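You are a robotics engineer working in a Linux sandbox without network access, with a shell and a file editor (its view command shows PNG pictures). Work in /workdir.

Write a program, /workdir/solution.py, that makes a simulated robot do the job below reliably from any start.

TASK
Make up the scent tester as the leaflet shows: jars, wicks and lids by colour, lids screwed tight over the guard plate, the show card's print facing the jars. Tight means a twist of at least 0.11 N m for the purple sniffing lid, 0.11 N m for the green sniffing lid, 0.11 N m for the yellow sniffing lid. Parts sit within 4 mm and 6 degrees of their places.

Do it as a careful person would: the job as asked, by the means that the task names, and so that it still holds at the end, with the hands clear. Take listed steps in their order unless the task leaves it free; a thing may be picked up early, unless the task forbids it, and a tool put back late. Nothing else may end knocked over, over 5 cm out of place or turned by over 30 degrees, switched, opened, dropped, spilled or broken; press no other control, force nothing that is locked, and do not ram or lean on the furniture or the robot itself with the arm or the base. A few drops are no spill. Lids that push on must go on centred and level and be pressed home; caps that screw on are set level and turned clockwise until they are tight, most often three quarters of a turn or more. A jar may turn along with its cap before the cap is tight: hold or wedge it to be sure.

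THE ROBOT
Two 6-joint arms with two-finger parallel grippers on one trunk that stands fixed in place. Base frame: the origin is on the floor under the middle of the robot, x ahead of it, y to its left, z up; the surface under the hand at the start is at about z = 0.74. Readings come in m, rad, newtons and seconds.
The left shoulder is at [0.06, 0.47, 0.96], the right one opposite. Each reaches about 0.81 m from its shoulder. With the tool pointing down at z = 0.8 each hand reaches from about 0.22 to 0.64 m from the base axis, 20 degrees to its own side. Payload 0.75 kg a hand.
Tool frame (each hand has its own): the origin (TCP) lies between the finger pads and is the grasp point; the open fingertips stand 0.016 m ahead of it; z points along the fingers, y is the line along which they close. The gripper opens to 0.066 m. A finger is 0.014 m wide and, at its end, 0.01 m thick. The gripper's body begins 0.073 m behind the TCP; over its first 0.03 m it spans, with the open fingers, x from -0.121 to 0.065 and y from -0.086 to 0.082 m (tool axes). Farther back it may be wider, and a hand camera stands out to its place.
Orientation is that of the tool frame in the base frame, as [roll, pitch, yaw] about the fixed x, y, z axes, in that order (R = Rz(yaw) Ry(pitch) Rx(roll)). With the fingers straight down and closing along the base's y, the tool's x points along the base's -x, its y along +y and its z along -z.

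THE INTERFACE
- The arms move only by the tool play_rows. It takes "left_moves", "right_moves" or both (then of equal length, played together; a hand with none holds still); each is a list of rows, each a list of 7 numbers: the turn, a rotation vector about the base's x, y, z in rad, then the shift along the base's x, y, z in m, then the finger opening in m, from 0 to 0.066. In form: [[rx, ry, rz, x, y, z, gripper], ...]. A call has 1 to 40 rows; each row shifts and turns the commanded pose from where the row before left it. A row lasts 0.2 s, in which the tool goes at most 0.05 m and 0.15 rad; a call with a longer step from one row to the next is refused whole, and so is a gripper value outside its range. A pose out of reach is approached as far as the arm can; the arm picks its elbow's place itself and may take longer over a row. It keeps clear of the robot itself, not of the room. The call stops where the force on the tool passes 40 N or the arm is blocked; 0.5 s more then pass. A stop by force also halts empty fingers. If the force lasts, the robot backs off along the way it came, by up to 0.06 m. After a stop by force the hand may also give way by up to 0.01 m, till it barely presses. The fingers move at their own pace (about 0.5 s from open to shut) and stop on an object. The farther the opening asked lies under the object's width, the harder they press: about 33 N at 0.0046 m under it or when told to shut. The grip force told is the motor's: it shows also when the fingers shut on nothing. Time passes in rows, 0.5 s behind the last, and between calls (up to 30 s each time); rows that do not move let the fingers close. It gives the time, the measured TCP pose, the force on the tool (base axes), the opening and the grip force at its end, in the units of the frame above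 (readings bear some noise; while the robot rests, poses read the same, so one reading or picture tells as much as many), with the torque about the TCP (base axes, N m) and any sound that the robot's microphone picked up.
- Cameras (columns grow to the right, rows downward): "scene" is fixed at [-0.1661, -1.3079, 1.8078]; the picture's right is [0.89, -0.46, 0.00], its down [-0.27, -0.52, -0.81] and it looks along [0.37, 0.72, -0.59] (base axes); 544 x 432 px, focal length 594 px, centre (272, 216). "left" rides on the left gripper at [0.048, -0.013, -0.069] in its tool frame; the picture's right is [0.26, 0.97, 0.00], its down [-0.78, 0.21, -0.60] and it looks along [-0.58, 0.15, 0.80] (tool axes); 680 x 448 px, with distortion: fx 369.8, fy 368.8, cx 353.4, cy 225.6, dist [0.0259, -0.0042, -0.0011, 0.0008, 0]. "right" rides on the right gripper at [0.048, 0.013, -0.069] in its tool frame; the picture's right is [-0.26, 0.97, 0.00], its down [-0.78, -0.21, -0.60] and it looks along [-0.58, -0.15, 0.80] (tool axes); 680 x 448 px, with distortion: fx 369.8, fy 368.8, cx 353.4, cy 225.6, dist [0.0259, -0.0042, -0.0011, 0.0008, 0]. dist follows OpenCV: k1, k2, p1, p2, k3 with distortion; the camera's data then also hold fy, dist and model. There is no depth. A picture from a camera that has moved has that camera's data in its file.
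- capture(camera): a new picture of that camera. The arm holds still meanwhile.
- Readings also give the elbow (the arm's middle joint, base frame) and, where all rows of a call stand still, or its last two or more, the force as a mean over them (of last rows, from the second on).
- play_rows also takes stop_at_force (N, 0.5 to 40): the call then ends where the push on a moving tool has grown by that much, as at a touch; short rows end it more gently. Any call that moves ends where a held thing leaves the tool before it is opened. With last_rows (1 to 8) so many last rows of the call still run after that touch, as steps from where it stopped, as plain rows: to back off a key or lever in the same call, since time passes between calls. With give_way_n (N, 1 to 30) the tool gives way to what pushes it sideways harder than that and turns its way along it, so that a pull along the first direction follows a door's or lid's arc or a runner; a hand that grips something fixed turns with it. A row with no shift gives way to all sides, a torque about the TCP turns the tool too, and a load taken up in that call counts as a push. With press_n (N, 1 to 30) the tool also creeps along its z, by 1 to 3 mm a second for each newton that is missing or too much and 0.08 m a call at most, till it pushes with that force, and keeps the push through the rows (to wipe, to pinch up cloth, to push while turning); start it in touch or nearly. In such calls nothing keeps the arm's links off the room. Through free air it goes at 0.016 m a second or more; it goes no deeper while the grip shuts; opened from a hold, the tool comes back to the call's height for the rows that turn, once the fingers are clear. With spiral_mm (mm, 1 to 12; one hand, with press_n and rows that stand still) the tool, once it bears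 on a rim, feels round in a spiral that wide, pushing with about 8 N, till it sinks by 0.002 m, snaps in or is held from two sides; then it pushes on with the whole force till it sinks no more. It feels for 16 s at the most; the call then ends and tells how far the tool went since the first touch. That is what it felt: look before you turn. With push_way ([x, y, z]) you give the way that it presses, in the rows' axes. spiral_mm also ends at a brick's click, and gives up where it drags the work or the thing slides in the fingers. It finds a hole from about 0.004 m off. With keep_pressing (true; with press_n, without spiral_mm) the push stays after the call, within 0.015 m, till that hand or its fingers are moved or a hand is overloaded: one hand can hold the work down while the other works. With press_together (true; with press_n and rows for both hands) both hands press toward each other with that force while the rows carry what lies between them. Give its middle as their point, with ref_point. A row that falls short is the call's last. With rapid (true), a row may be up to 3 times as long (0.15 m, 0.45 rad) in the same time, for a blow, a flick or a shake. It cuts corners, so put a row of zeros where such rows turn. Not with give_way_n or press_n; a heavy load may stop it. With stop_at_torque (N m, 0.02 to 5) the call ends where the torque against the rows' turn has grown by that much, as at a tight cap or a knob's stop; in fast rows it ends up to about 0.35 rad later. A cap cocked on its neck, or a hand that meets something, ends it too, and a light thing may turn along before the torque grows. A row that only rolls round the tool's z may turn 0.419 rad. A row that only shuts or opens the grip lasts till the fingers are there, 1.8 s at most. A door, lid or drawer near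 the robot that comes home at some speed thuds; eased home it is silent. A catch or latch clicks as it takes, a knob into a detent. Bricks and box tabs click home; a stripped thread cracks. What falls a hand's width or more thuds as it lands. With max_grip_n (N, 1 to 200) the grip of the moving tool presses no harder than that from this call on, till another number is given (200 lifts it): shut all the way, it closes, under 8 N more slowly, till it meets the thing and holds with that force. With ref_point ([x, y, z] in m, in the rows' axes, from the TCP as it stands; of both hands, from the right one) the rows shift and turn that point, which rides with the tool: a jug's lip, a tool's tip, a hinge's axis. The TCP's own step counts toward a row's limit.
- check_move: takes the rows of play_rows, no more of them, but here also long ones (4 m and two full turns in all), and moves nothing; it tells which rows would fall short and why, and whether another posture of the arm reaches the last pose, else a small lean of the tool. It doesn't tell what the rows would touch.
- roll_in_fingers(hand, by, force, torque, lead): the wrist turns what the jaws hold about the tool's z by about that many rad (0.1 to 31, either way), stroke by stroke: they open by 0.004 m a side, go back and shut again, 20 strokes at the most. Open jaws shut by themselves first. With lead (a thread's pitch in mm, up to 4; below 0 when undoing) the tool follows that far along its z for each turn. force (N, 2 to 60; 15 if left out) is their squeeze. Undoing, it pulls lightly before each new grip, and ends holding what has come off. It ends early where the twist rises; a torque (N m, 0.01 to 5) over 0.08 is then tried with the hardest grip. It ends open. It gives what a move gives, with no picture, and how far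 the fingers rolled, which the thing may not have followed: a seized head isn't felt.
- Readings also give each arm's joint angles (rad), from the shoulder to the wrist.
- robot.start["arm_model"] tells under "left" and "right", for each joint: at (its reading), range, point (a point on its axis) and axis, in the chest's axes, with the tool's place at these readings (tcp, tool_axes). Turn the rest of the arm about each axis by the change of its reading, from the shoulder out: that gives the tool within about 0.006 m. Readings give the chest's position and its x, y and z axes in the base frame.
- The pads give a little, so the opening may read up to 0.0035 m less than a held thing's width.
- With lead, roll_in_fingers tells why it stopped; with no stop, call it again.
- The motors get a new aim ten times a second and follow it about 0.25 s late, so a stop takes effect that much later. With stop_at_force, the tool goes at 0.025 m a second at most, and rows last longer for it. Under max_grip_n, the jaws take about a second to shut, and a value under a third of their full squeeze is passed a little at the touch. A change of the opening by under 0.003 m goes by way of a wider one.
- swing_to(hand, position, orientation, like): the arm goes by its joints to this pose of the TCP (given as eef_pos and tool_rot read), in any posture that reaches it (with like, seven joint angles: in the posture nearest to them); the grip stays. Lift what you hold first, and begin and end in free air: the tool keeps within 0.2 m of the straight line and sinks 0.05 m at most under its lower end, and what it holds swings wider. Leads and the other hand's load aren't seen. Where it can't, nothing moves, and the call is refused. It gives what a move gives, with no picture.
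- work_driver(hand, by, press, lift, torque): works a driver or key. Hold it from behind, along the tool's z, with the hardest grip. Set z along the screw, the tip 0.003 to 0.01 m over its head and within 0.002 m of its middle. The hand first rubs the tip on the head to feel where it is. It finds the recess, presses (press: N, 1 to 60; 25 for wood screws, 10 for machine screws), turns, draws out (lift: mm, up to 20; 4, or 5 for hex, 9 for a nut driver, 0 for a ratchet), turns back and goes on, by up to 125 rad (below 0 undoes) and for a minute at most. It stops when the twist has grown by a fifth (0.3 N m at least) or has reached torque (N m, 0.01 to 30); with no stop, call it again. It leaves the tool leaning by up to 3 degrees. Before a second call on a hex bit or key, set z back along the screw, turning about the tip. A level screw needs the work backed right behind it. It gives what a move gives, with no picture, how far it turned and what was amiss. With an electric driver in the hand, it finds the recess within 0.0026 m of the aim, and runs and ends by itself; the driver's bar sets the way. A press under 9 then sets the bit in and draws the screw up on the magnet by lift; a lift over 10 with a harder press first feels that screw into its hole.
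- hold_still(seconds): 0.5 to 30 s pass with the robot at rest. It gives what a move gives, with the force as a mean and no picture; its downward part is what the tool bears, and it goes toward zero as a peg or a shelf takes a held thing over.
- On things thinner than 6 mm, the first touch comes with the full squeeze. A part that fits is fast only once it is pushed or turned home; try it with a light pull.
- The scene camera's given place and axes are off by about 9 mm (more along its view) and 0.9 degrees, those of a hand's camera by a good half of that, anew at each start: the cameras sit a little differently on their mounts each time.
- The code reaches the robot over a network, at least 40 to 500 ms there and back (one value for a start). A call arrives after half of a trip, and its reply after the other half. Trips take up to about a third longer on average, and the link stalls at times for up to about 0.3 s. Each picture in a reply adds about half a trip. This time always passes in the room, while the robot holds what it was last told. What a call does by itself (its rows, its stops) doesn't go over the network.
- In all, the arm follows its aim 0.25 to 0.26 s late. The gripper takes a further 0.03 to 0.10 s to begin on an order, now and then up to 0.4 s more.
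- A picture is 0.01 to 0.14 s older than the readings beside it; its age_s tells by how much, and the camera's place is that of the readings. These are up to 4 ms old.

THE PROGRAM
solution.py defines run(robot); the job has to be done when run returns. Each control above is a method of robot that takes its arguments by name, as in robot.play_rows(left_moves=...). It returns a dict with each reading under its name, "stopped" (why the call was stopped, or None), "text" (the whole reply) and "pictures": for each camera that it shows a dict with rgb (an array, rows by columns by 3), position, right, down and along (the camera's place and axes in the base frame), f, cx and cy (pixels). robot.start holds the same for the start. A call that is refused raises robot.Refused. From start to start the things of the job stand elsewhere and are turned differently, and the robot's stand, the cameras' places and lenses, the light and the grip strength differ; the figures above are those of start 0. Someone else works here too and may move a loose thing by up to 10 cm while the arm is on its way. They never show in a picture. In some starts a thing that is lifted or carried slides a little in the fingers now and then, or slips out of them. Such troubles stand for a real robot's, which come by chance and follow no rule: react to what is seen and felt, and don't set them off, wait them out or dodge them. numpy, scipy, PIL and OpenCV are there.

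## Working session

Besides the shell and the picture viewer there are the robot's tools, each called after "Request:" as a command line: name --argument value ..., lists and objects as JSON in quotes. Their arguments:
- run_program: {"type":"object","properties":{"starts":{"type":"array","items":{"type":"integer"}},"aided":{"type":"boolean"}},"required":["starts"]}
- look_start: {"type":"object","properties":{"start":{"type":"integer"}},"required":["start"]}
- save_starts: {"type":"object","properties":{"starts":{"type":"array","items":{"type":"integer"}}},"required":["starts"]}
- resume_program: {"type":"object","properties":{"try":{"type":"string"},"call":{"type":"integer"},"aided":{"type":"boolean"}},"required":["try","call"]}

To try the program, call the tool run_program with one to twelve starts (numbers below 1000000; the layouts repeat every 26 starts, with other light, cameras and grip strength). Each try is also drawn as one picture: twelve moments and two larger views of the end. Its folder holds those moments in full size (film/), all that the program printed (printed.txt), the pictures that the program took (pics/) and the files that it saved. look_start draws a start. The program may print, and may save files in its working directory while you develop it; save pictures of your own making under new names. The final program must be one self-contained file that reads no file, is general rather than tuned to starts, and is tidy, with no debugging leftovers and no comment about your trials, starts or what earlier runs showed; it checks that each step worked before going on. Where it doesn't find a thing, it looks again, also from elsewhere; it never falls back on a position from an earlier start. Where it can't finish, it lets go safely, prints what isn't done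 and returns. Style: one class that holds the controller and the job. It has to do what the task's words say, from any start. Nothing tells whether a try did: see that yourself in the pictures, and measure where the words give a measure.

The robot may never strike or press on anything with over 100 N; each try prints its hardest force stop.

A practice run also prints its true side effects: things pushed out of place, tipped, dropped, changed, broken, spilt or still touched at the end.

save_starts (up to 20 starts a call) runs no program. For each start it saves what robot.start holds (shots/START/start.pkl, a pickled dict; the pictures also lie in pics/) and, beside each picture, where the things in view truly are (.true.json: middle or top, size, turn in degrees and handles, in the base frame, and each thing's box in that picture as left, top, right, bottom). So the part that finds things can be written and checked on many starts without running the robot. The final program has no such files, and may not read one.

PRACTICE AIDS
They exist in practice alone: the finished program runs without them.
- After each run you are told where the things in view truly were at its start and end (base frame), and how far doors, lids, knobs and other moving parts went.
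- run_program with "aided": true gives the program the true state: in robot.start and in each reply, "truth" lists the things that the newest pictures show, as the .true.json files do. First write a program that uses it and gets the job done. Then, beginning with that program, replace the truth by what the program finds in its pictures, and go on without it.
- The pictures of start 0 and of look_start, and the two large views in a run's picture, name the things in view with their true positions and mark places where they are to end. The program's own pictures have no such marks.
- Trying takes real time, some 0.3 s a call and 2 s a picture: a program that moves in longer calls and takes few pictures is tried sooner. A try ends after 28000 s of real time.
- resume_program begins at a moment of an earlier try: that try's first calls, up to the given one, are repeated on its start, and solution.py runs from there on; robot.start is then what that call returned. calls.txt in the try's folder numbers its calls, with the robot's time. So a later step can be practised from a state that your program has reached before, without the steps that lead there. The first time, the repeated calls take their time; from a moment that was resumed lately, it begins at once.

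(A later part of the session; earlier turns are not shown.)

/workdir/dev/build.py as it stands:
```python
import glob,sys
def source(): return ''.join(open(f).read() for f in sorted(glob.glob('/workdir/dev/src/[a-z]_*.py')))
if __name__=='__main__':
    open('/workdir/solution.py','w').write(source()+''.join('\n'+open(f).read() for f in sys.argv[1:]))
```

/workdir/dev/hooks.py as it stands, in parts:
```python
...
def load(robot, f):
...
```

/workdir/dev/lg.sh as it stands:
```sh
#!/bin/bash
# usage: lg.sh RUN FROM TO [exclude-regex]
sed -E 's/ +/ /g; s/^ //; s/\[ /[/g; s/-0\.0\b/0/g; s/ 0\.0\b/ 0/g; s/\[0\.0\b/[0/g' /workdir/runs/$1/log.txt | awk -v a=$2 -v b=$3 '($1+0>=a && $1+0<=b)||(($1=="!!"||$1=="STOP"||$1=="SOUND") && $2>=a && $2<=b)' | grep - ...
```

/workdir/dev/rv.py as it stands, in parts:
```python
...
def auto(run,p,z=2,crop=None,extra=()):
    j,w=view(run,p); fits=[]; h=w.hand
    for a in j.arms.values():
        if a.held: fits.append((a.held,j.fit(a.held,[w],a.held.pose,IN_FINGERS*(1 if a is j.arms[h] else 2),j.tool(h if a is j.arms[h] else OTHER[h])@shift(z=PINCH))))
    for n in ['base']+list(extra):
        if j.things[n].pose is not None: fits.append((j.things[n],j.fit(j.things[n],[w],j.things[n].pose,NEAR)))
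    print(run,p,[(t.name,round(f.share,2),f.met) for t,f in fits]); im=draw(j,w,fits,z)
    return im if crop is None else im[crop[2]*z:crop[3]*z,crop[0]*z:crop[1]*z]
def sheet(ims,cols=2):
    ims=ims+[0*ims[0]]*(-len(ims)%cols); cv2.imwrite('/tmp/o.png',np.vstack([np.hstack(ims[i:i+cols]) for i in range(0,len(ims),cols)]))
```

Request:
run_program --starts '[0,2,4,5,17,25]' --aided true

```text
start 0: the program ran to its end; ended at 1366 s after 650 calls; force stops 0; side effects: none; picture: runs/019_start0/film.png
truly, at the start (base frame, m): tester base middle [0.45, -0.097, 0.754], turned -103.0 degrees; purple scent jar middle [0.62, 0.035, 0.77], turned 151.0 degrees; purple scent wick middle [0.658, 0.201, 0.762], turned -153.0 degrees; green scent jar middle [0.417, 0.098, 0.77], turned 68.0 degrees; green scent wick middle [0.693, 0.093, 0.762], turned -21.0 degrees; yellow scent jar middle [0.499, 0.128, 0.77], turned 97.0 degrees; yellow scent wick middle [0.486, 0.188, 0.762], turned 163.0 degrees; guard plate middle [0.623, -0.122, 0.747], turned -72.0 degrees; teal show card middle [0.625, -0.375, 0.801], turned -106.0 degrees; purple sniffing lid middle [0.481, -0.365, 0.748], turned 87.0 degrees; green sniffing lid middle [0.472, -0.256, 0.748], turned 76.0 degrees; yellow sniffing lid middle [0.366, -0.322, 0.748], turned 116.0 degrees; small left-foot grey bear slipper middle [0.387, 0.361, 0.773], turned -88.0 degrees; purple size ticket middle [0.541, 0.355, 0.767], turned -90.0 degrees; grey size ticket middle [0.577, 0.355, 0.767], turned -90.0 degrees; small right-foot purple rabbit slipper middle [0.387, 0.458, 0.768], turned 85.0 degrees
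truly, at the end (base frame, m): tester base middle [0.451, -0.097, 0.754], turned -103.0 degrees; purple scent jar middle [0.456, -0.03, 0.782], turned 168.0 degrees; green scent jar middle [0.441, -0.095, 0.782], turned 77.0 degrees; yellow scent jar middle [0.427, -0.159, 0.782], turned 76.0 degrees; guard plate middle [0.441, -0.095, 0.792], turned -103.0 degrees; teal show card middle [0.508, -0.109, 0.807], turned -103.0 degrees; purple sniffing lid middle [0.456, -0.03, 0.809], turned 134.0 degrees; green sniffing lid middle [0.441, -0.095, 0.809], turned 105.0 degrees; yellow sniffing lid middle [0.427, -0.159, 0.809], turned 124.0 degrees; small right-foot purple rabbit slipper middle [0.387, 0.458, 0.768], turned 85.0 degrees; small left-foot grey bear slipper middle [0.387, 0.361, 0.773], turned -88.0 degrees; purple size ticket middle [0.541, 0.355, 0.767], turned -90.0 degrees; long carton tray middle [0.387, 0.7, 0.753], turned -90.0 degrees; grey size ticket middle [0.577, 0.355, 0.767], turned -90.0 degrees; deep shelf board middle [0.397, -0.738, 0.753], turned -90.0 degrees; ticket holder middle [0.595, 0.355, 0.75], turned -90.0 degrees
The scent tester is made up.
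650 calls 141 pics cpu 81

start 2: the program ran to its end; ended at 666 s after 359 calls; force stops 1, the hardest at 40 N; side effects: scent lid purple is still touched; picture: runs/019_start2/film.png
truly, at the start (base frame, m): tester base middle [0.457, 0.034, 0.754], turned -83.0 degrees; purple scent jar middle [0.517, 0.242, 0.77], turned -95.0 degrees; purple scent wick middle [0.419, 0.359, 0.762], turned 108.0 degrees; green scent jar middle [0.398, 0.303, 0.77], turned -12.0 degrees; green scent wick middle [0.595, 0.307, 0.762], turned 28.0 degrees; yellow scent jar middle [0.481, 0.183, 0.77], turned -177.0 degrees; yellow scent wick middle [0.46, 0.356, 0.762], turned -68.0 degrees; guard plate middle [0.656, 0.058, 0.747], turned 95.0 degrees; teal show card middle [0.632, -0.231, 0.801], turned -111.0 degrees; purple sniffing lid middle [0.418, -0.292, 0.748], turned 6.0 degrees; green sniffing lid middle [0.46, -0.178, 0.748], turned 73.0 degrees; yellow sniffing lid middle [0.376, -0.168, 0.748], turned 112.0 degrees; small left-foot grey bear slipper middle [0.387, 0.511, 0.773], turned -88.0 degrees; purple size ticket middle [0.541, 0.505, 0.767], turned -90.0 degrees; grey size ticket middle [0.577, 0.505, 0.767], turned -90.0 degrees; pink size ticket middle [0.613, 0.505, 0.767], turned -90.0 degrees
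truly, at the end (base frame, m): tester base middle [0.457, 0.034, 0.754], turned -83.0 degrees; purple scent jar middle [0.439, 0.098, 0.782], turned -85.0 degrees; purple scent wick middle [0.44, 0.098, 0.788], turned 67.0 degrees; green scent jar middle [0.446, 0.033, 0.782], turned -84.0 degrees; green scent wick middle [0.445, 0.033, 0.788], turned 0.0 degrees; yellow scent jar middle [0.455, -0.033, 0.782], turned 97.0 degrees; yellow scent wick middle [0.455, -0.032, 0.788], turned 177.0 degrees; guard plate middle [0.448, 0.032, 0.792], turned 97.0 degrees; teal show card middle [0.632, -0.231, 0.801], turned -111.0 degrees; purple sniffing lid middle [0.252, -0.417, 1.022], turned 71.0 degrees; green sniffing lid middle [0.46, -0.178, 0.748], turned 73.0 degrees; yellow sniffing lid middle [0.376, -0.168, 0.748], turned 112.0 degrees; small left-foot grey bear slipper middle [0.387, 0.511, 0.773], turned -88.0 degrees; small right-foot purple rabbit slipper middle [0.388, 0.608, 0.768], turned 85.0 degrees; deep shelf board middle [0.396, -0.588, 0.753], turned -90.0 degrees; purple size ticket middle [0.541, 0.505, 0.767], turned -90.0 degrees
Hitch: the base isn't where it was.
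Hitch: the base isn't where it was.
Hitch: the base isn't where it was.
Hitch: the right arm was stopped: stopped in row 6 (right hand): the arm was blocked (hand on the other arm); the commanded pose is now the measured one.
Hitch: the right arm was stopped: stopped in row 3 (right hand): the force on the tool passed its limit at 40 N (the readings are from after the stop); the commanded pose is now the measured one.
Hitch: the base isn't where it was.
Hitch: the base isn't where it was.
Giving up: the purple lid could not be finished.
Not done: purple lid, green lid, yellow lid, card.
359 calls 104 pics cpu 69

start 4: the program ran to its end; ended at 1286 s after 660 calls; force stops 0; side effects: scent card is still touched; picture: runs/019_start4/film.png
truly, at the start (base frame, m): tester base middle [0.448, -0.035, 0.754], turned 85.0 degrees; purple scent jar middle [0.659, 0.216, 0.77], turned 54.0 degrees; purple scent wick middle [0.591, 0.175, 0.762], turned -137.0 degrees; green scent jar middle [0.373, 0.125, 0.77], turned 0.0 degrees; green scent wick middle [0.501, 0.243, 0.762], turned 113.0 degrees; yellow scent jar middle [0.666, 0.12, 0.77], turned -14.0 degrees; yellow scent wick middle [0.336, 0.189, 0.762], turned -122.0 degrees; guard plate middle [0.59, -0.008, 0.747], turned -86.0 degrees; teal show card middle [0.659, -0.226, 0.801], turned -89.0 degrees; purple sniffing lid middle [0.368, -0.308, 0.748], turned 87.0 degrees; green sniffing lid middle [0.367, -0.196, 0.748], turned 128.0 degrees; yellow sniffing lid middle [0.525, -0.238, 0.748], turned -63.0 degrees; small left-foot grey bear slipper middle [0.387, 0.461, 0.773], turned -88.0 degrees; card holder middle [0.66, -0.226, 0.752], turned -89.0 degrees; purple size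 ticket middle [0.541, 0.455, 0.767], turned -90.0 degrees; ticket holder middle [0.595, 0.455, 0.75], turned -90.0 degrees
truly, at the end (base frame, m): tester base middle [0.447, -0.035, 0.754], turned 84.0 degrees; purple scent jar middle [0.45, -0.101, 0.782], turned -6.0 degrees; green scent jar middle [0.457, -0.035, 0.782], turned -96.0 degrees; yellow scent jar middle [0.464, 0.029, 0.782], turned -6.0 degrees; guard plate middle [0.457, -0.036, 0.792], turned -96.0 degrees; teal show card middle [-0.171, -0.449, 1.587], turned 68.0 degrees; purple sniffing lid middle [0.45, -0.101, 0.809], turned 111.0 degrees; green sniffing lid middle [0.457, -0.035, 0.809], turned 159.0 degrees; yellow sniffing lid middle [0.464, 0.029, 0.809], turned -63.0 degrees; small left-foot grey bear slipper middle [0.387, 0.461, 0.773], turned -88.0 degrees; small right-foot purple rabbit slipper middle [0.387, 0.558, 0.768], turned 85.0 degrees; purple size ticket middle [0.541, 0.455, 0.767], turned -90.0 degrees; grey size ticket middle [0.577, 0.455, 0.767], turned -90.0 degrees; ticket holder middle [0.595, 0.455, 0.75], turned -90.0 degrees; pink size ticket middle [0.613, 0.455, 0.767], turned -90.0 degrees
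Hitch: the purple lid isn't where it was.
Hitch: the card isn't where it was.
Hitch: the right hand doesn't get to where it should.
Hitch: the right hand doesn't get to where it should.
Hitch: the right hand doesn't get to where it should.
Hitch: the right hand doesn't get to where it should.
Hitch: the right hand doesn't get to where it should.
Hitch: the right arm was stopped: stopped in row 22 (right hand): the arm was blocked; the commanded pose is now the measured one.
Giving up: the card could not be finished.
Not done: card.
660 calls 130 pics cpu 79

start 5: the program ran to its end; ended at 556 s after 382 calls; force stops 0; side effects: scent jar purple is still touched; picture: runs/019_start5/film.png
truly, at the start (base frame, m): tester base middle [0.501, -0.092, 0.754], turned 178.0 degrees; purple scent jar middle [0.673, 0.085, 0.77], turned 76.0 degrees; purple scent wick middle [0.576, 0.174, 0.762], turned 62.0 degrees; green scent jar middle [0.452, 0.105, 0.77], turned -156.0 degrees; green scent wick middle [0.673, 0.159, 0.762], turned 64.0 degrees; yellow scent jar middle [0.546, 0.081, 0.77], turned -143.0 degrees; yellow scent wick middle [0.48, 0.167, 0.762], turned 37.0 degrees; guard plate middle [0.679, -0.161, 0.747], turned -102.0 degrees; teal show card middle [0.687, -0.373, 0.801], turned -88.0 degrees; purple sniffing lid middle [0.526, -0.365, 0.748], turned -124.0 degrees; green sniffing lid middle [0.553, -0.254, 0.748], turned -75.0 degrees; yellow sniffing lid middle [0.469, -0.291, 0.748], turned 78.0 degrees; small left-foot grey bear slipper middle [0.487, 0.361, 0.773], turned -88.0 degrees; card holder middle [0.688, -0.373, 0.752], turned -88.0 degrees; small right-foot purple rabbit slipper middle [0.488, 0.458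, 0.768], turned 85.0 degrees
truly, at the end (base frame, m): tester base middle [0.501, -0.092, 0.754], turned 178.0 degrees; purple scent jar middle [0.227, 0.421, 0.998], turned 119.0 degrees; purple scent wick middle [0.576, 0.174, 0.762], turned 62.0 degrees; green scent jar middle [0.452, 0.105, 0.77], turned -156.0 degrees; green scent wick middle [0.673, 0.159, 0.762], turned 64.0 degrees; yellow scent jar middle [0.546, 0.081, 0.77], turned -143.0 degrees; yellow scent wick middle [0.48, 0.167, 0.762], turned 37.0 degrees; guard plate middle [0.679, -0.161, 0.747], turned -102.0 degrees; teal show card middle [0.687, -0.373, 0.801], turned -88.0 degrees; purple sniffing lid middle [0.526, -0.365, 0.748], turned -124.0 degrees; green sniffing lid middle [0.553, -0.254, 0.748], turned -75.0 degrees; yellow sniffing lid middle [0.469, -0.291, 0.748], turned 78.0 degrees
Hitch: the purple jar won't go into its place.
Hitch: the purple jar won't go into its place.
Hitch: the purple jar won't go into its place.
Hitch: the purple jar won't go into its place.
Hitch: the purple jar won't go into its place.
Hitch: the purple jar won't go into its place.
Hitch: the purple jar won't go into its place.
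Giving up: the purple jar could not be finished.
Not done: purple jar, green jar, yellow jar, purple wick, green wick, yellow wick, plate, purple lid, green lid, yellow lid, card.
382 calls 110 pics cpu 63

start 17: the program ran to its end; ended at 1185 s after 673 calls; force stops 0; side effects: none; picture: runs/019_start17/film.png
truly, at the start (base frame, m): tester base middle [0.454, -0.048, 0.754], turned 3.0 degrees; purple scent jar middle [0.722, 0.148, 0.77], turned 27.0 degrees; purple scent wick middle [0.387, 0.225, 0.762], turned 100.0 degrees; green scent jar middle [0.473, 0.075, 0.77], turned 125.0 degrees; green scent wick middle [0.642, 0.192, 0.762], turned -117.0 degrees; yellow scent jar middle [0.446, 0.164, 0.77], turned -8.0 degrees; yellow scent wick middle [0.532, 0.177, 0.762], turned 78.0 degrees; guard plate middle [0.617, -0.012, 0.747], turned -87.0 degrees; teal show card middle [0.618, -0.23, 0.801], turned -88.0 degrees; purple sniffing lid middle [0.387, -0.295, 0.748], turned -1.0 degrees; green sniffing lid middle [0.511, -0.241, 0.748], turned 50.0 degrees; yellow sniffing lid middle [0.355, -0.224, 0.748], turned 14.0 degrees; card holder middle [0.619, -0.23, 0.752], turned -88.0 degrees; small left-foot grey bear slipper middle [0.387, 0.461, 0.773], turned -88.0 degrees
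truly, at the end (base frame, m): tester base middle [0.454, -0.048, 0.754], turned 3.0 degrees; purple scent jar middle [0.388, -0.061, 0.782], turned 3.0 degrees; green scent jar middle [0.455, -0.058, 0.782], turned 93.0 degrees; yellow scent jar middle [0.52, -0.055, 0.782], turned -88.0 degrees; guard plate middle [0.454, -0.057, 0.792], turned 3.0 degrees; teal show card middle [0.451, 0.011, 0.807], turned 3.0 degrees; purple sniffing lid middle [0.388, -0.061, 0.809], turned 29.0 degrees; green sniffing lid middle [0.455, -0.058, 0.809], turned 14.0 degrees; yellow sniffing lid middle [0.52, -0.055, 0.809], turned 71.0 degrees; small left-foot grey bear slipper middle [0.387, 0.461, 0.773], turned -88.0 degrees; small right-foot purple rabbit slipper middle [0.388, 0.558, 0.768], turned 85.0 degrees; deep shelf board middle [0.396, -0.638, 0.753], turned -90.0 degrees; purple size ticket middle [0.541, 0.455, 0.767], turned -90.0 degrees; grey size ticket middle [0.577, 0.455, 0.767], turned -90.0 degrees; ticket holder middle [0.595, 0.455, 0.75], turned -90.0 degrees; shallow shelf board middle [0.531, -0.638, 0.753], turned -90.0 degrees
Hitch: the yellow jar has slipped from the fingers.
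The scent tester is made up.
673 calls 133 pics cpu 70

start 25: the program ran to its end; ended at 1063 s after 608 calls; force stops 0; side effects: none; picture: runs/019_start25/film.png
truly, at the start (base frame, m): tester base middle [0.444, -0.094, 0.754], turned -43.0 degrees; purple scent jar middle [0.655, 0.038, 0.77], turned 160.0 degrees; purple scent wick middle [0.514, 0.126, 0.762], turned 74.0 degrees; green scent jar middle [0.432, 0.089, 0.77], turned -169.0 degrees; green scent wick middle [0.559, 0.191, 0.762], turned 178.0 degrees; yellow scent jar middle [0.589, 0.071, 0.77], turned -98.0 degrees; yellow scent wick middle [0.331, 0.159, 0.762], turned -91.0 degrees; guard plate middle [0.612, -0.127, 0.747], turned -97.0 degrees; teal show card middle [0.626, -0.344, 0.801], turned -75.0 degrees; purple sniffing lid middle [0.415, -0.297, 0.748], turned -76.0 degrees; green sniffing lid middle [0.512, -0.286, 0.748], turned -94.0 degrees; yellow sniffing lid middle [0.352, -0.28, 0.748], turned 108.0 degrees; small left-foot grey bear slipper middle [0.387, 0.361, 0.773], turned -88.0 degrees; card holder middle [0.627, -0.344, 0.752], turned -75.0 degrees; purple size ticket middle [0.541, 0.355, 0.767], turned -90.0 degrees; grey size ticket middle [0.577, 0.355, 0.767], turned -90.0 degrees
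truly, at the end (base frame, m): tester base middle [0.444, -0.094, 0.754], turned -43.0 degrees; purple scent jar middle [0.389, -0.056, 0.782], turned 136.0 degrees; green scent jar middle [0.437, -0.101, 0.782], turned 135.0 degrees; yellow scent jar middle [0.485, -0.147, 0.782], turned 45.0 degrees; guard plate middle [0.436, -0.101, 0.792], turned 136.0 degrees; teal show card middle [0.485, -0.051, 0.807], turned -43.0 degrees; purple sniffing lid middle [0.389, -0.056, 0.809], turned -39.0 degrees; green sniffing lid middle [0.437, -0.101, 0.809], turned -101.0 degrees; yellow sniffing lid middle [0.485, -0.147, 0.809], turned 95.0 degrees; purple size ticket middle [0.541, 0.355, 0.767], turned -90.0 degrees; grey size ticket middle [0.577, 0.355, 0.767], turned -90.0 degrees; long carton tray middle [0.387, 0.7, 0.753], turned -90.0 degrees; ticket holder middle [0.595, 0.355, 0.75], turned -90.0 degrees; pink size ticket middle [0.613, 0.355, 0.767], turned -90.0 degrees; deep shelf board middle [0.396, -0.738, 0.753], turned -90.0 degrees
Hitch: the card won't go into its place.
The scent tester is made up.
608 calls 140 pics cpu 82
```

View /workdir/runs/019_start0/film.png

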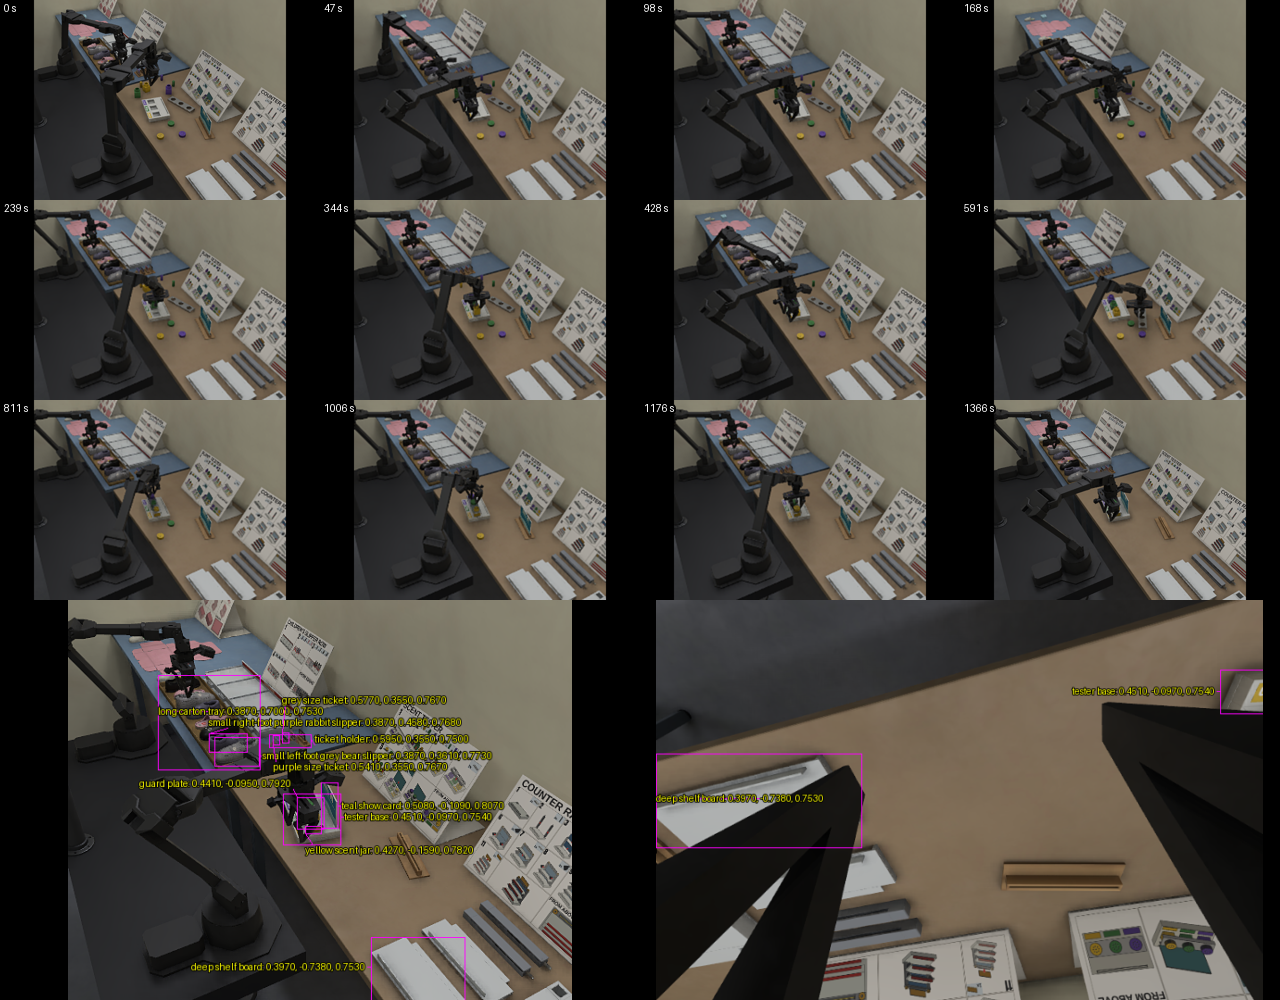

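```bash
cd /workdir/dev; grep -h "plan ====.*card\|CK yellow lid done True" /workdir/runs/019_start{0,17,25,4}/log.txt | sed -E 's/ +/ /g'; ./lg.sh 019_start0 605 660 'fingers'
```

```text
 558 p112 1214.0 advance CK yellow lid done True cpu 69
 558 p112 1214.0 plan ======== card right cost 0.8 direct tilt 7 w 3 sq True
 611 p118 1087.8 advance CK yellow lid done True cpu 64
 611 p118 1087.8 plan ======== card right cost 6.1 air tilt -22 w 3 sq True
 482 p103 887.4 advance CK yellow lid done True cpu 58
 482 p103 887.4 plan ======== card right cost 6.4 air tilt 0 w 3 sq False
 570 p121 1087.0 advance CK yellow lid done True cpu 67
 570 p121 1087.0 plan ======== card right cost 11.5 air tilt 52 w 3 sq False
605 p128 measure_held card share 0.80 met 151 n2 r[-0.2 0.1 0.3] t[0.4 -0.3 0.7]
609 p128 settle r[0 -0.1 0.1] t[0.4 0.4 -2.0]
610 p128 slide r[-0.6 0.9 0] t[-2.0 -1.1 -6.5] Fz 10
610 p128 lower card False 15.5
611 p128 slide r[-0.1 0.1 0.1] t[0.1 0 0.4] Fz -6
612 p129 sight base share 0.85 met 93 n1 r[-0.1 0 0.1] t[-0.5 -0.1 -0.3]
613 p130 measure_held card share 0.80 met 145 n4 r[0.2 -0.3 -0.1] t[-0.3 0.2 -1.1]
614 p130 settle r[-0.2 0.3 0] t[0.5 0 -0.5]
615 p131 sight base share 0.98 met 59 n1 r[0 0 -0.1] t[0.1 0.5 0.1]
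616 p132 measure_held card share 0.74 met 140 n21 r[-0.6 0.4 0.6] t[0.3 -0.5 2.4]
618 p132 settle r[-0.1 -0.3 0] t[0.4 -0.2 1.3]
619 p132 slide r[-0.2 0.3 -0.2] t[-1.9 0.3 -3.6] Fz 11
619 p132 lower card False 12.6
620 p132 slide r[-0.1 0 -0.2] t[0.9 0.1 -1.2] Fz -6
621 p133 sight base share 0.99 met 87 n1 r[0 0 0.1] t[-0.2 -0.4 -0.1]
622 p134 measure_held card share 0.80 met 145 n3 r[0.6 -0.1 -0.6] t[-0.2 0.5 -2.0]
625 p134 settle r[0.1 0.4 0.1] t[-0.6 0.1 -1.8]
626 p135 sight base share 0.95 met 79 n1 r[0 0 -0.2] t[0.1 0 -0.1]
627 p136 measure_held card share 0.84 met 157 n2 r[-0.7 0.2 0.1] t[0.5 -0.1 1.1]
629 p136 settle r[0 -0.3 0] t[0.3 -0.2 0.2]
630 p136 slide r[-0.2 0.3 -0.3] t[-1.7 1.0 -5.2] Fz 13
630 p136 lower card False 14.2
631 p136 slide r[0.1 -0.2 -0.2] t[1.5 0.4 -0.3] Fz -6
632 p137 sight base share 0.98 met 86 n1 r[0 0 0.2] t[0 0.1 0.3]
633 p138 measure_held card share 0.83 met 151 n2 r[0.6 -0.5 0] t[-0.6 0.1 -1.2]
638 p138 settle r[-0.2 0.1 0.1] t[-1.0 -0.4 -2.2]
639 p139 sight base share 0.99 met 83 n1 r[0 0 -0.1] t[0.2 0.2 0.3]
640 p140 measure_held card share 0.82 met 148 n2 r[-0.5 -0.4 0.6] t[0.4 -0.3 0.2]
641 p140 settle r[0.1 0.2 0] t[-0.4 -0.1 -1.0]
642 p140 slide r[-0.2 0.1 -0.1] t[0.2 -0.5 -0.2] Fz 3
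643 p140 slide r[-0.4 0.2 0] t[-0.6 -0.6 -2.5] Fz 10
643 p140 lower card True 0.5
648 p141 sight base share 0.75 met 161 n1 r[0 0.1 -0.1] t[-0.4 -0.6 0.1]
648 p141 sight card share 0.97 met 114 n2 r[0.4 0.7 0.4] t[0.7 -0.7 -2.1] seat r[-0.7 0.3 0] t[0.5 0.9 -2.1]
648 p141 advance CK card done True cpu 81
649 p141 travel left r[0.2 0.2 -0.3] t[-1.1 0.2 0.2] q[0.26 -0.54 2.21 -0.01 1.47 0.25]
650 p141 travel right r[-0.3 0.3 0] t[-2.0 -3.3 -0.4] q[0.28 -0.53 2.20 -0.04 1.48 0.22]
```

```bash
cd /workdir/dev; ./lg.sh 019_start0 558 604 'fingers|sight base|slide'; cat > /tmp/a.py <<'E'
import sys; sys.path.insert(0,'/workdir/dev')
from rv import *
sheet([auto('019_start0',p,1) for p in (113,114,131,132)])
im=cv2.imread('/tmp/o.png'); print(im.shape)
E
python3 /tmp/a.py
```

```text
558 p112 sight yellow lid share 1.00 met 65 n2 r[0.9 0.3 0] t[0.3 -0.2 1.0] seat r[-1.7 0.3 0] t[0.2 0.9 1.6]
558 p112 advance CK yellow lid done True cpu 69
558 p112 plan ======== card right cost 0.8 direct tilt 7 w 3 sq True
559 p112 travel right r[0 -0.5 0.3] t[0.6 0.3 2.3] q[0.13 0.81 0.85 0.07 1.42 -1.25]
560 p113 sight card share 0.67 met 47 n1 r[0 -0.1 -1.6] t[-1.6 0 0]
561 p113 settle r[-0.1 0.2 0.1] t[-0.5 -0.8 -1.6]
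562 p114 sight card share 0.93 met 68 n1 r[0 0.1 1.3] t[2.5 1.4 0]
563 p114 settle r[0.2 0 0] t[0.1 -0.2 1.3]
565 p114 advance CK card done False cpu 69
566 p114 travel right r[-0.2 0.3 0.2] t[-0.1 0 -2.2] q[0.66 0.80 0.88 0.05 1.37 -0.76]
567 p114 travel left r[-0.2 -0.2 0.1] t[1.0 -1.6 2.0] q[1.08 0.60 1.19 -0.40 1.03 -0.10]
569 p116 measure_held card share 0.78 met 139 n5 r[0.2 -1.0 -0.8] t[2.4 0.8 1.7]
572 p116 settle r[-0.1 0.2 -0.1] t[-0.2 0.4 -0.4]
574 p118 measure_held card share 0.78 met 146 n7 r[0.4 0.2 -0.1] t[-0.1 -0.3 1.4]
578 p118 settle r[-0.3 0.1 0.1] t[0 0.1 0.3]
579 p118 lower card False 14.9
582 p120 measure_held card share 0.81 met 149 n2 r[0.2 0.2 -0.1] t[0 0.1 -0.5]
584 p120 settle r[-0.4 0.3 0.2] t[0.1 0.3 0.6]
585 p120 lower card False 16.6
588 p122 measure_held card share 0.85 met 156 n2 r[0 -0.2 0] t[-0.1 0 -0.1]
591 p122 settle r[0.1 -0.1 0.1] t[-0.1 -0.1 1.0]
593 p124 measure_held card share 0.75 met 141 n14 r[-0.2 0.1 -0.2] t[0.3 0 1.2]
594 p124 settle r[0.1 -0.2 -0.3] t[0 -0.2 2.4]
595 p124 lower card False 15.0
598 p126 measure_held card share 0.80 met 146 n2 r[0.2 -0.2 0] t[-0.2 0.1 -1.0]
603 p126 settle r[0 0.1 0] t[0.3 1.1 1.5]
019_start0 113 [('base', 0.0, 0)]
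019_start0 114 [('base', 0.0, 0)]
019_start0 131 [('card', np.float64(1.0), 30), ('base', np.float64(0.98), 59)]
019_start0 132 [('card', np.float64(0.87), 135), ('base', np.float64(0.76), 169)]
(896, 1360, 3)
```

View /tmp/o.png

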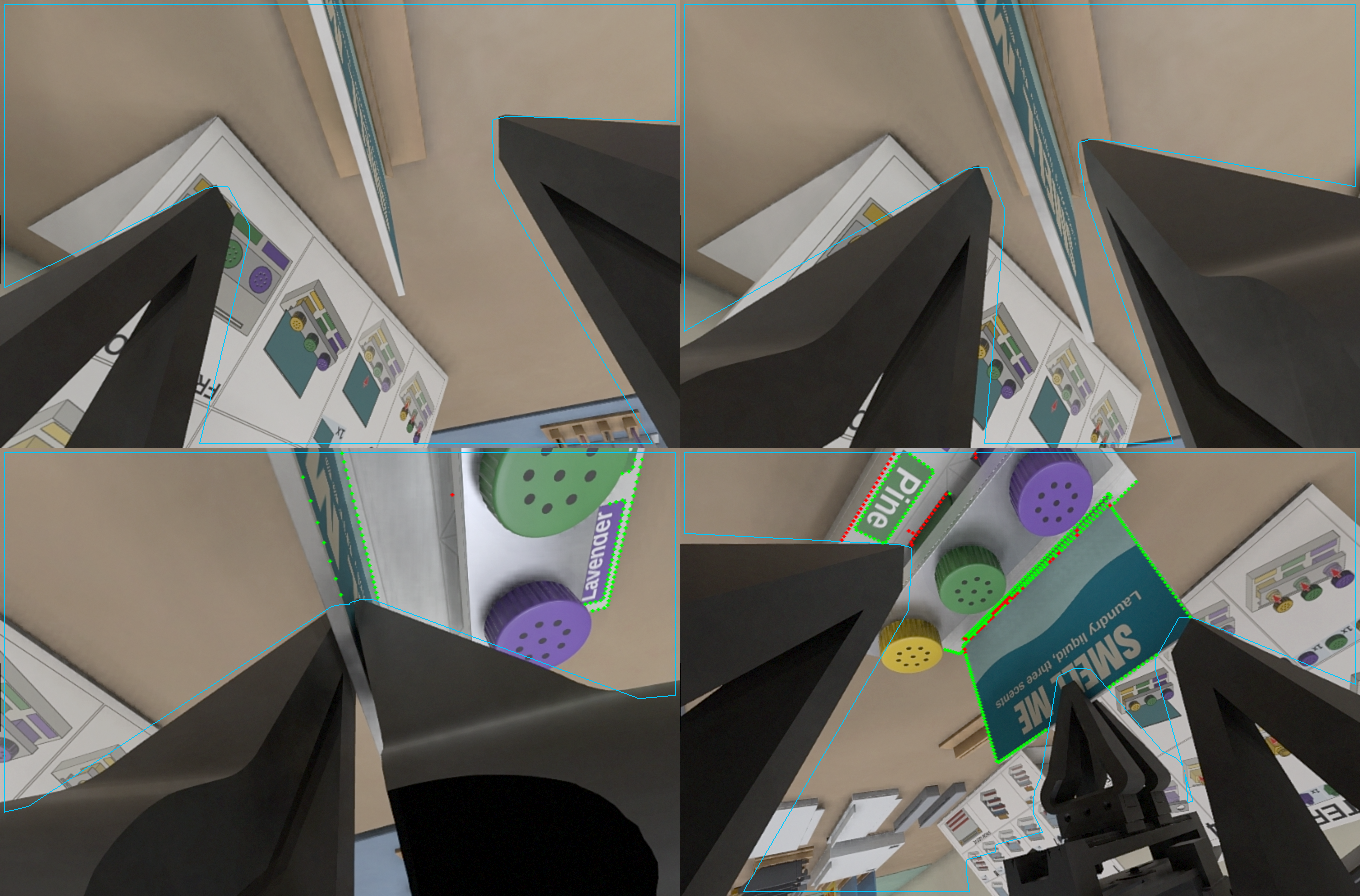

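```bash
cd /workdir; ls runs/019_start0/pics | tail -4; python3 -c "
import json
d=json.load(open('/workdir/shots/0/pics/000_scene.true.json'))
t=d['things'] if isinstance(d,dict) else d
print([x for x in t if 'card' in x['name']][0])"; cd dev; ./lg.sh 019_start25 482 610 'fingers|sight base|slide|settle' | head -60
```

```text
695_left.json
695_left.png
703_left.json
703_left.png
{'name': 'teal show card', 'centre': [0.625, -0.375, 0.801], 'size': [0.16, 0.003, 0.11], 'yaw': -106.0, 'tilt': 1, 'foot_top_z': [0.746, 0.856], 'box': [358, 225, 384, 292]}
482 p103 sight yellow lid share 1.00 met 67 n2 r[-0.1 1.1 0] t[0.2 0 0.5] seat r[-0.2 0.2 0] t[0.6 0.1 1.0]
482 p103 advance CK yellow lid done True cpu 58
482 p103 plan ======== card right cost 6.4 air tilt 0 w 3 sq False
484 p103 travel right r[-0.1 0.6 -0.3] t[0.1 -0.5 -3.0] q[0.13 0.89 0.69 0.03 1.51 1.42]
485 p104 sight card share 0.00 met 0 n1 r[0 0 0] t[0 0 0]
487 p105 sight card share 0.91 met 52 n1 r[0 0 -1.3] t[1.3 0.5 0]
491 p105 travel right r[-0.4 0.4 -0.2] t[-0.7 -1.0 0.2] q[0.83 0.59 1.09 0.01 1.49 1.37]
492 p105 travel left r[0.3 0.1 -0.1] t[-1.0 1.9 -1.0] q[1.30 0.38 1.36 -0.47 0.99 0.92]
493 p106 sight card share 0.89 met 76 n1 r[-0.1 0.3 -0.4] t[2.2 -1.0 2.5]
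495 p107 sight card share 0.98 met 89 n1 r[0.1 -0.1 0.1] t[0.6 0.4 -0.2]
502 p107 travel right r[-0.2 0.3 -0.1] t[-1.1 -2.5 0.3] q[0.25 -0.53 2.21 0.02 1.50 0.26]
502 p107 advance CK card done False cpu 59
503 p107 travel left r[-0.2 0.1 -0.2] t[-1.2 -1.0 1.1] q[0.96 0.61 1.34 -0.20 0.65 0.31]
504 p107 travel right r[0.3 0.2 0] t[1.1 1.1 1.3] q[0.42 0.50 1.44 0.59 1.17 -1.18]
506 p109 measure_held card share 0.73 met 136 n21 r[-0.5 -0.3 0.6] t[2.6 -0.5 0.5]
509 p111 measure_held card share 0.88 met 165 n2 r[0 -0.5 0.5] t[0.9 -0.3 -1.3]
515 p111 lower card False 15.5
518 p113 measure_held card share 0.83 met 152 n2 r[-0.5 -0.1 -0.1] t[0.4 -0.1 0.1]
525 p115 measure_held card share 0.76 met 141 n10 r[-0.2 -0.3 0.9] t[0.3 -0.4 -1.3]
528 p115 lower card False 15.7
531 p117 measure_held card share 0.74 met 137 n20 r[0.6 0.1 -0.8] t[-1.4 0.5 0.8]
535 p119 measure_held card share 0.84 met 156 n2 r[-0.3 0.1 -0.3] t[0.9 0 -0.1]
542 p121 measure_held card share 0.88 met 163 n2 r[-0.1 0 -0.1] t[0.2 0 0.2]
543 p121 lower card False 15.3
546 p123 measure_held card share 0.89 met 163 n2 r[0.1 -0.1 -0.4] t[-0.3 0.1 -0.2]
552 p123 lower card False 12.8
555 p125 measure_held card share 0.85 met 156 n2 r[0.4 -1.2 0.2] t[-0.3 0.1 0.2]
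562 p127 measure_held card share 0.83 met 155 n2 r[-0.4 -0.1 0.9] t[0.2 -0.5 -0.7]
563 p127 lower card False 14.9
566 p129 measure_held card share 0.72 met 132 n17 r[0.3 0 0.2] t[-0.7 0.1 -0.4]
571 p131 measure_held card share 0.89 met 163 n2 r[-0.1 0 -0.8] t[1.0 0.2 0.7]
573 p131 lower card False 14.9
576 p133 measure_held card share 0.72 met 133 n17 r[-0.2 -0.3 1.3] t[-0.5 -0.5 -0.9]
580 p133 lower card False 16.2
!! 581 the card won't go into its place
586 p133 recover ok
587 p133 travel left r[0.3 0.3 -0.3] t[-0.7 0 -1.4] q[0.95 0.64 1.26 -0.15 0.73 0.29]
588 p133 travel right r[0 0.5 -0.5] t[-1.8 0.1 -1.6] q[0.50 0.36 1.65 0.45 0.81 -1.89]
590 p135 measure_held card share 0.76 met 143 n12 r[0.1 0.5 -0.7] t[-0.7 0.4 0.8]
593 p137 measure_held card share 0.81 met 156 n2 r[-0.3 0.2 -0.4] t[0.5 0 -1.2]
594 p137 lower card False 14.7
597 p139 measure_held card share 0.78 met 148 n20 r[0.8 -0.3 -0.5] t[-0.9 0.3 -1.3]
601 p139 lower card True 1.6
606 p140 sight card share 0.97 met 113 n2 r[-2.0 0.9 -0.1] t[0.4 0.3 -0.6] seat r[-2.1 -0.7 0] t[0.1 0.5 -0.6]
606 p140 advance CK card done True cpu 81
607 p140 travel left r[0.2 0.1 -0.4] t[-2.2 0.7 -0.9] q[0.30 -0.53 2.20 -0.05 1.43 0.30]
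608 p140 travel right r[-0.2 0.6 -0.1] t[0 -0.4 -0.7] q[0.24 -0.54 2.21 0.02 1.50 0.26]
```

```bash
cd /workdir/dev; ./lg.sh 019_start5 54 100 'fingers|locate' | head -42; cat > /tmp/a.py <<'E'
import sys; sys.path.insert(0,'/workdir/dev')
from rv import *
sheet([auto('019_start5',p,1) for p in (26,28,29,34)])
E
python3 /tmp/a.py
```

```text
54 p24 advance CK purple jar done False cpu 33
54 p24 plan ======== purple jar left cost 9.0 direct tilt 52 w 29 sq True
55 p24 travel right r[-0.2 0 0] t[0.3 -2.7 -0.1] q[0.30 -0.53 2.20 -0.05 1.44 0.24]
56 p24 travel left r[-0.4 0.1 0.1] t[1.1 -3.2 2.8] q[0.42 0.99 0.95 0.89 0.63 -1.23]
57 p25 sight purple jar share 0.99 met 77 n1 r[0 -0.1 0.7] t[0 -0.9 0.8]
58 p25 slide r[0.2 0 -0.1] t[0.3 -0.3 0.7] Fz 4
58 p25 settle r[0.2 0 -0.1] t[0.5 -0.7 -0.2]
59 p26 sight purple jar share 0.90 met 79 n1 r[-0.1 0 1.0] t[0 -0.3 0.3]
60 p26 slide r[0 -0.1 0.1] t[0.5 -1.4 2.2] Fz 5
61 p26 settle r[-0.2 0.1 -0.1] t[-0.2 0.6 -0.7]
63 p26 slide r[0.1 0.3 -0.2] t[-1.1 0.2 -1.8] Fz -6
63 p26 advance CK purple jar done False cpu 34
64 p26 travel left r[0.2 0.1 0.1] t[2.4 1.2 0.3] q[0.85 1.10 0.72 -0.09 0.41 0.09]
65 p27 sight base share 0.00 met 0 n1 r[0 0 0] t[0 0 0]
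65 p27 measure_held purple jar share 0.79 met 53 n9 r[-0.1 1.0 -1.2] t[3.4 -0.2 0.2]
67 p27 settle r[0 0.1 -0.3] t[-0.8 -0.2 1.2]
68 p28 sight base share 0.00 met 0 n1 r[0 0 0] t[0 0 0]
68 p28 measure_held purple jar share 0.78 met 52 n9 r[-0.4 0.5 -0.6] t[-0.1 0 0.4]
69 p28 settle r[-0.3 -0.1 0.3] t[-0.8 0.4 0.7]
70 p28 slide r[0.4 0.3 0.2] t[-0.6 2.1 -4.2] Fz 6
70 p28 lower purple jar False 13.6
71 p28 slide r[-0.5 -0.4 -0.1] t[0.7 -0.9 2.2] Fz -5
72 p29 sight base share 0.00 met 0 n1 r[0 0 0] t[0 0 0]
72 p29 measure_held purple jar share 0.79 met 50 n3 r[-0.3 0.9 0] t[0 0 0]
72 p29 settle r[-0.9 -0.6 -0.2] t[0.8 0.4 -1.7]
73 p29 slide r[0.6 0.7 0.1] t[-0.1 1.7 -4.1] Fz 7
73 p29 lower purple jar False 13.5
74 p29 slide r[0.1 0.4 -0.4] t[-1.6 -0.6 -4.1] Fz -5
75 p30 sight base share 0.00 met 0 n1 r[0 0 0] t[0 0 0]
75 p30 measure_held purple jar share 0.87 met 54 n2 r[-0.3 0.7 -0.1] t[0 0 0]
76 p30 settle r[-0.1 0.2 0.1] t[-0.7 0.6 -1.3]
77 p31 sight base share 0.00 met 0 n1 r[0 0 0] t[0 0 0]
77 p31 measure_held purple jar share 0.87 met 54 n2 r[-0.1 0.1 -0.2] t[0 0 0]
77 p31 settle r[-0.1 0.1 -0.1] t[-0.6 0.6 -1.3]
78 p31 slide r[0.7 0.6 0.2] t[-0.3 2.1 -4.9] Fz 6
78 p31 lower purple jar False 14.3
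79 p31 slide r[-0.2 -0.3 -0.1] t[0.4 -1.3 2.1] Fz -6
80 p32 sight base share 0.00 met 0 n1 r[0 0 0] t[0 0 0]
80 p32 measure_held purple jar share 0.84 met 47 n2 r[-0.2 0.5 0] t[0 0 0.1]
85 p32 settle r[0.2 0.2 0] t[0.9 0.8 -0.3]
86 p32 slide r[0.5 0.1 -0.1] t[0.3 1.9 -4.4] Fz 7
86 p32 lower purple jar False 13.8
019_start5 26 [('base', np.float64(0.96), 24)]
019_start5 28 [('purple jar', np.float64(0.78), 52), ('base', 0.0, 0)]
019_start5 29 [('purple jar', np.float64(0.79), 50), ('base', 0.0, 0)]
019_start5 34 [('purple jar', np.float64(0.81), 48), ('base', 0.0, 0)]
```

View /tmp/o.png

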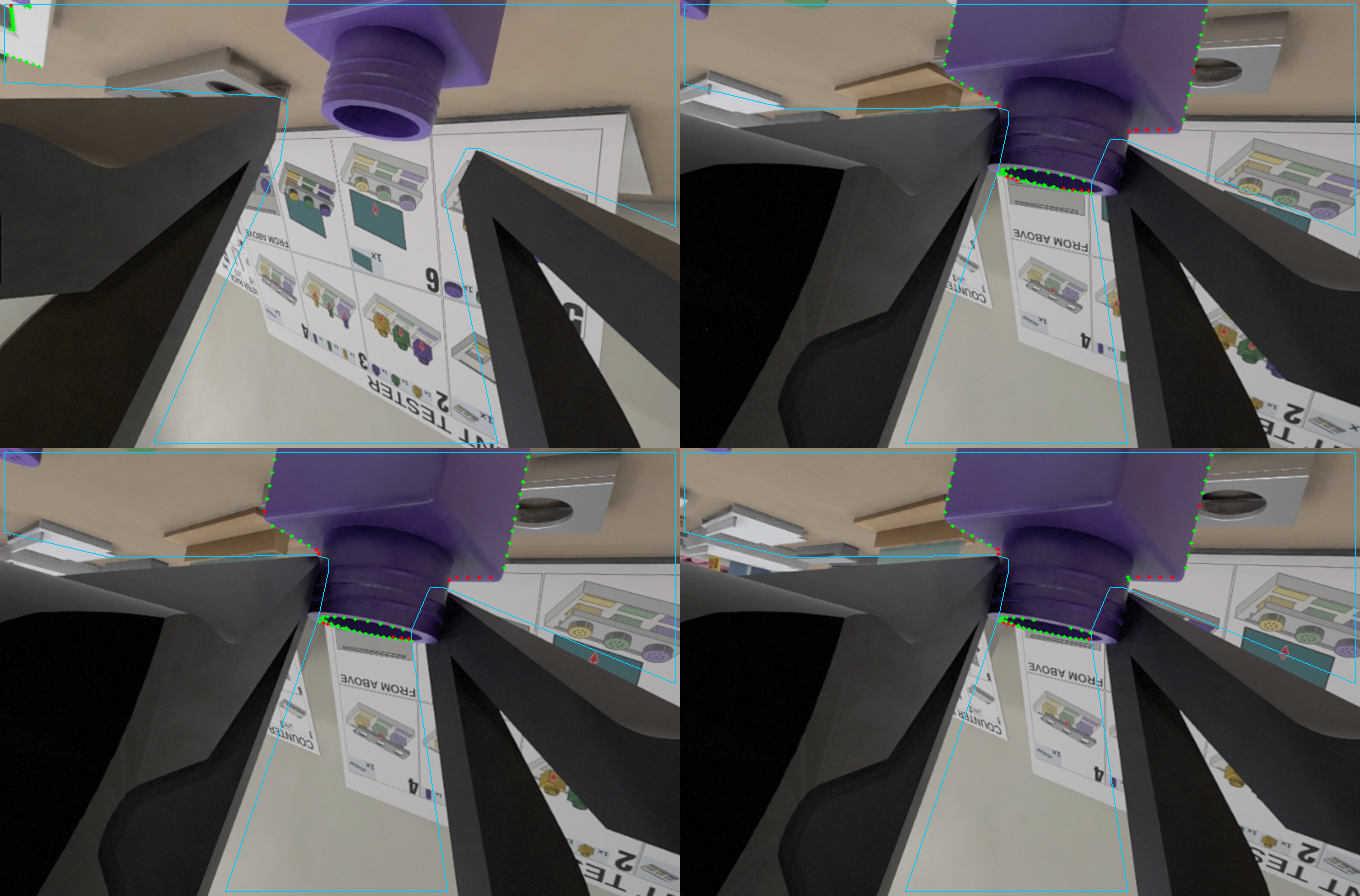

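```bash
cd /workdir/dev; grep -nE '^!!|STOP' /workdir/runs/019_start2/log.txt | head -3 | cut -c1-100; ./lg.sh 019_start2 215 300 'fingers|settle|slide' | head -52
```

```text
336:!! 282 sight the base isn't where it was
351:!! 300 sight the base isn't where it was
372:!! 323 sight the base isn't where it was
216 p66 sight plate share 0.90 met 297 n1 r[0.1 -0.2 0.3] t[-0.3 0.3 -1.2]
216 p66 advance CK plate done False cpu 41
216 p66 plan ======== plate left cost 0.8 direct tilt 7 w 49 sq True
217 p66 travel left r[0 0.2 0.2] t[-1.2 1.1 -0.6] q[0.40 0.61 1.54 -0.11 0.96 1.02]
218 p67 sight plate share 0.93 met 215 n1 r[0 0 0] t[-0.5 0.3 -0.6]
222 p68 sight plate share 0.86 met 212 n1 r[0 0 0] t[0.6 -0.1 0.1]
225 p68 advance CK plate done False cpu 42
226 p68 travel left r[0 0.2 0.6] t[0.5 0.6 -0.3] q[0.78 0.85 0.97 0.11 1.27 -0.72]
227 p69 sight base share 1.00 met 106 n1 r[0.1 0 0] t[-0.7 -0.1 0.2]
227 p69 measure_held plate share 0.79 met 187 n3 r[-0.4 0.3 0.1] t[0.4 0.3 0.8]
231 p70 sight base share 0.99 met 107 n1 r[0 0 0] t[-0.1 -0.1 -0.3]
231 p70 measure_held plate share 0.79 met 186 n5 r[0.1 0 0] t[0 0 0]
233 p70 lower plate True -0.3
238 p71 sight base share 1.00 met 216 n1 r[0.1 0 0.1] t[-0.3 0 -0.1]
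238 p71 sight plate share 0.89 met 117 n2 r[-0.1 2.8 -0.2] t[1.1 -2.9 -2.3] seat r[-2.8 0.2 0] t[3.0 0.8 -2.3]
238 p71 advance CK plate done True cpu 43
238 p71 plan ======== purple lid right cost 1.9 direct tilt 30 w 39 sq True
239 p71 travel left r[-0.2 0 -0.1] t[-0.3 2.2 -0.7] q[0.24 -0.54 2.21 0.03 1.52 0.24]
240 p71 travel right r[-0.3 -0.1 0] t[1.0 -1.7 0.3] q[0.76 0.47 1.91 -0.63 0.94 2.13]
241 p72 sight purple lid share 0.87 met 59 n1 r[0 0 0] t[0 0.4 0.7]
243 p73 sight purple lid share 0.84 met 57 n1 r[0 0 0] t[0.2 0 -0.1]
246 p73 advance CK purple lid done False cpu 44
247 p73 travel right r[-0.2 0 -0.3] t[-0.3 0.3 0.4] q[0.94 0.97 0.78 0.17 0.87 -0.30]
248 p74 sight base share 0.99 met 92 n1 r[0 0 0.1] t[1.2 1.5 0.2]
248 p74 measure_held purple lid share 1.00 met 45 n2 r[-0.1 -0.6 0] t[-0.4 0 1.3]
251 p75 sight base share 1.00 met 97 n1 r[0 -0.1 -0.1] t[0.1 0 0.1]
251 p75 measure_held purple lid share 1.00 met 44 n2 r[0 0 0] t[0 0 -0.1]
253 p75 lower purple lid False 5.2
255 p76 sight base share 0.97 met 92 n1 r[0 0 0] t[0.1 0 -0.1]
255 p76 measure_held purple lid share 1.00 met 46 n2 r[-0.3 7.2 0.3] t[-0.1 0 -0.2]
261 p77 sight base share 0.96 met 86 n1 r[0 0 0.1] t[-0.1 0.4 0.1]
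261 p77 measure_held purple lid share 0.99 met 42 n2 r[0 -0.1 0.1] t[0 0 0]
266 p77 lower purple lid False 5.9
268 p78 sight base share 0.86 met 77 n1 r[0 0 -0.1] t[0 0 -0.1]
268 p78 measure_held purple lid share 1.00 met 46 n2 r[-0.1 6.7 0.1] t[0.1 0 -0.6]
273 p79 sight base share 0.67 met 46 n1 r[-0.1 0.1 0.2] t[1.0 0.5 -0.4]
273 p79 measure_held purple lid share 1.00 met 45 n2 r[0.1 -0.3 -0.1] t[0.1 0 -0.1]
280 p79 lower purple lid False 6.9
282 p80 locate base False 
!! 282 the base isn't where it was
283 p80 recover ok
284 p80 travel right r[0.2 0.2 0] t[-2.8 -1.7 0.9] q[0.26 -0.53 2.19 0.02 1.46 0.24]
285 p80 travel left r[0.2 0.1 -0.3] t[0.6 0.4 1.1] q[1.01 0.32 1.34 -0.02 1.43 0.42]
287 p81 travel left r[0 0.3 0.1] t[1.0 0.9 1.5] q[0.69 0.15 1.51 0.08 1.60 0.59]
289 p82 travel left r[-0.1 0.3 0.1] t[-2.8 -0.3 -0.5] q[0.63 0.51 1.07 0.04 1.46 -0.17]
291 p83 travel left r[0.3 0 0.2] t[0.4 0.6 -1.2] q[0.71 0.71 0.71 -0.11 1.71 1.19]
292 p84 locate base True [461.34 28.47 739.26] -84 up 1.0
292 p84 advance CK purple lid done False cpu 50
293 p84 travel right r[0.1 0 -0.2] t[2.9 -1.7 0.5] q[0.94 0.84 1.13 0.37 0.44 -0.50]
294 p85 sight base share 0.99 met 76 n1 r[0 0 0] t[0.9 0.8 0.2]
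294 p85 measure_held purple lid share 0.91 met 43 n2 r[-0.1 5.9 0.1] t[0.1 0 -0.5]
300 p86 locate base False 
```

```bash
cd /workdir/dev; cat > /tmp/a.py <<'E'
import sys; sys.path.insert(0,'/workdir/dev')
from rv import *
sheet([auto('019_start2',p,1,extra=e) for p,e in ((71,['plate']),(75,['purple jar','plate']),(76,['purple jar']),(80,[]))])
E
python3 /tmp/a.py;  ./lg.sh 019_start2 251 256
```

```text
019_start2 71 [('base', np.float64(1.0), 216), ('plate', np.float64(0.84), 98)]
019_start2 75 [('purple lid', 1.0, 44), ('base', np.float64(1.0), 97), ('purple jar', np.float64(0.5), 13), ('plate', np.float64(0.55), 36)]
019_start2 76 [('purple lid', 1.0, 46), ('base', np.float64(0.97), 92), ('purple jar', np.float64(0.89), 31)]
019_start2 80 [('purple lid', np.float64(0.97), 44), ('base', np.float64(0.49), 23)]
251 p75 sight base share 1.00 met 97 n1 r[0 -0.1 -0.1] t[0.1 0 0.1]
251 p75 measure_held purple lid share 1.00 met 44 n2 r[0 0 0] t[0 0 -0.1]
251 p75 settle r[-0.4 0.4 0.2] t[-0.3 0 0.7]
252 p75 slide r[-0.9 0.5 0.1] t[-1.0 -1.5 -8.4] Fz 5
253 p75 lower purple lid False 5.2
254 p75 slide r[-0.2 0.1 -0.4] t[0.6 -0.7 -4.3] Fz -5
255 p76 sight base share 0.97 met 92 n1 r[0 0 0] t[0.1 0 -0.1]
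255 p76 measure_held purple lid share 1.00 met 46 n2 r[-0.3 7.2 0.3] t[-0.1 0 -0.2]
```

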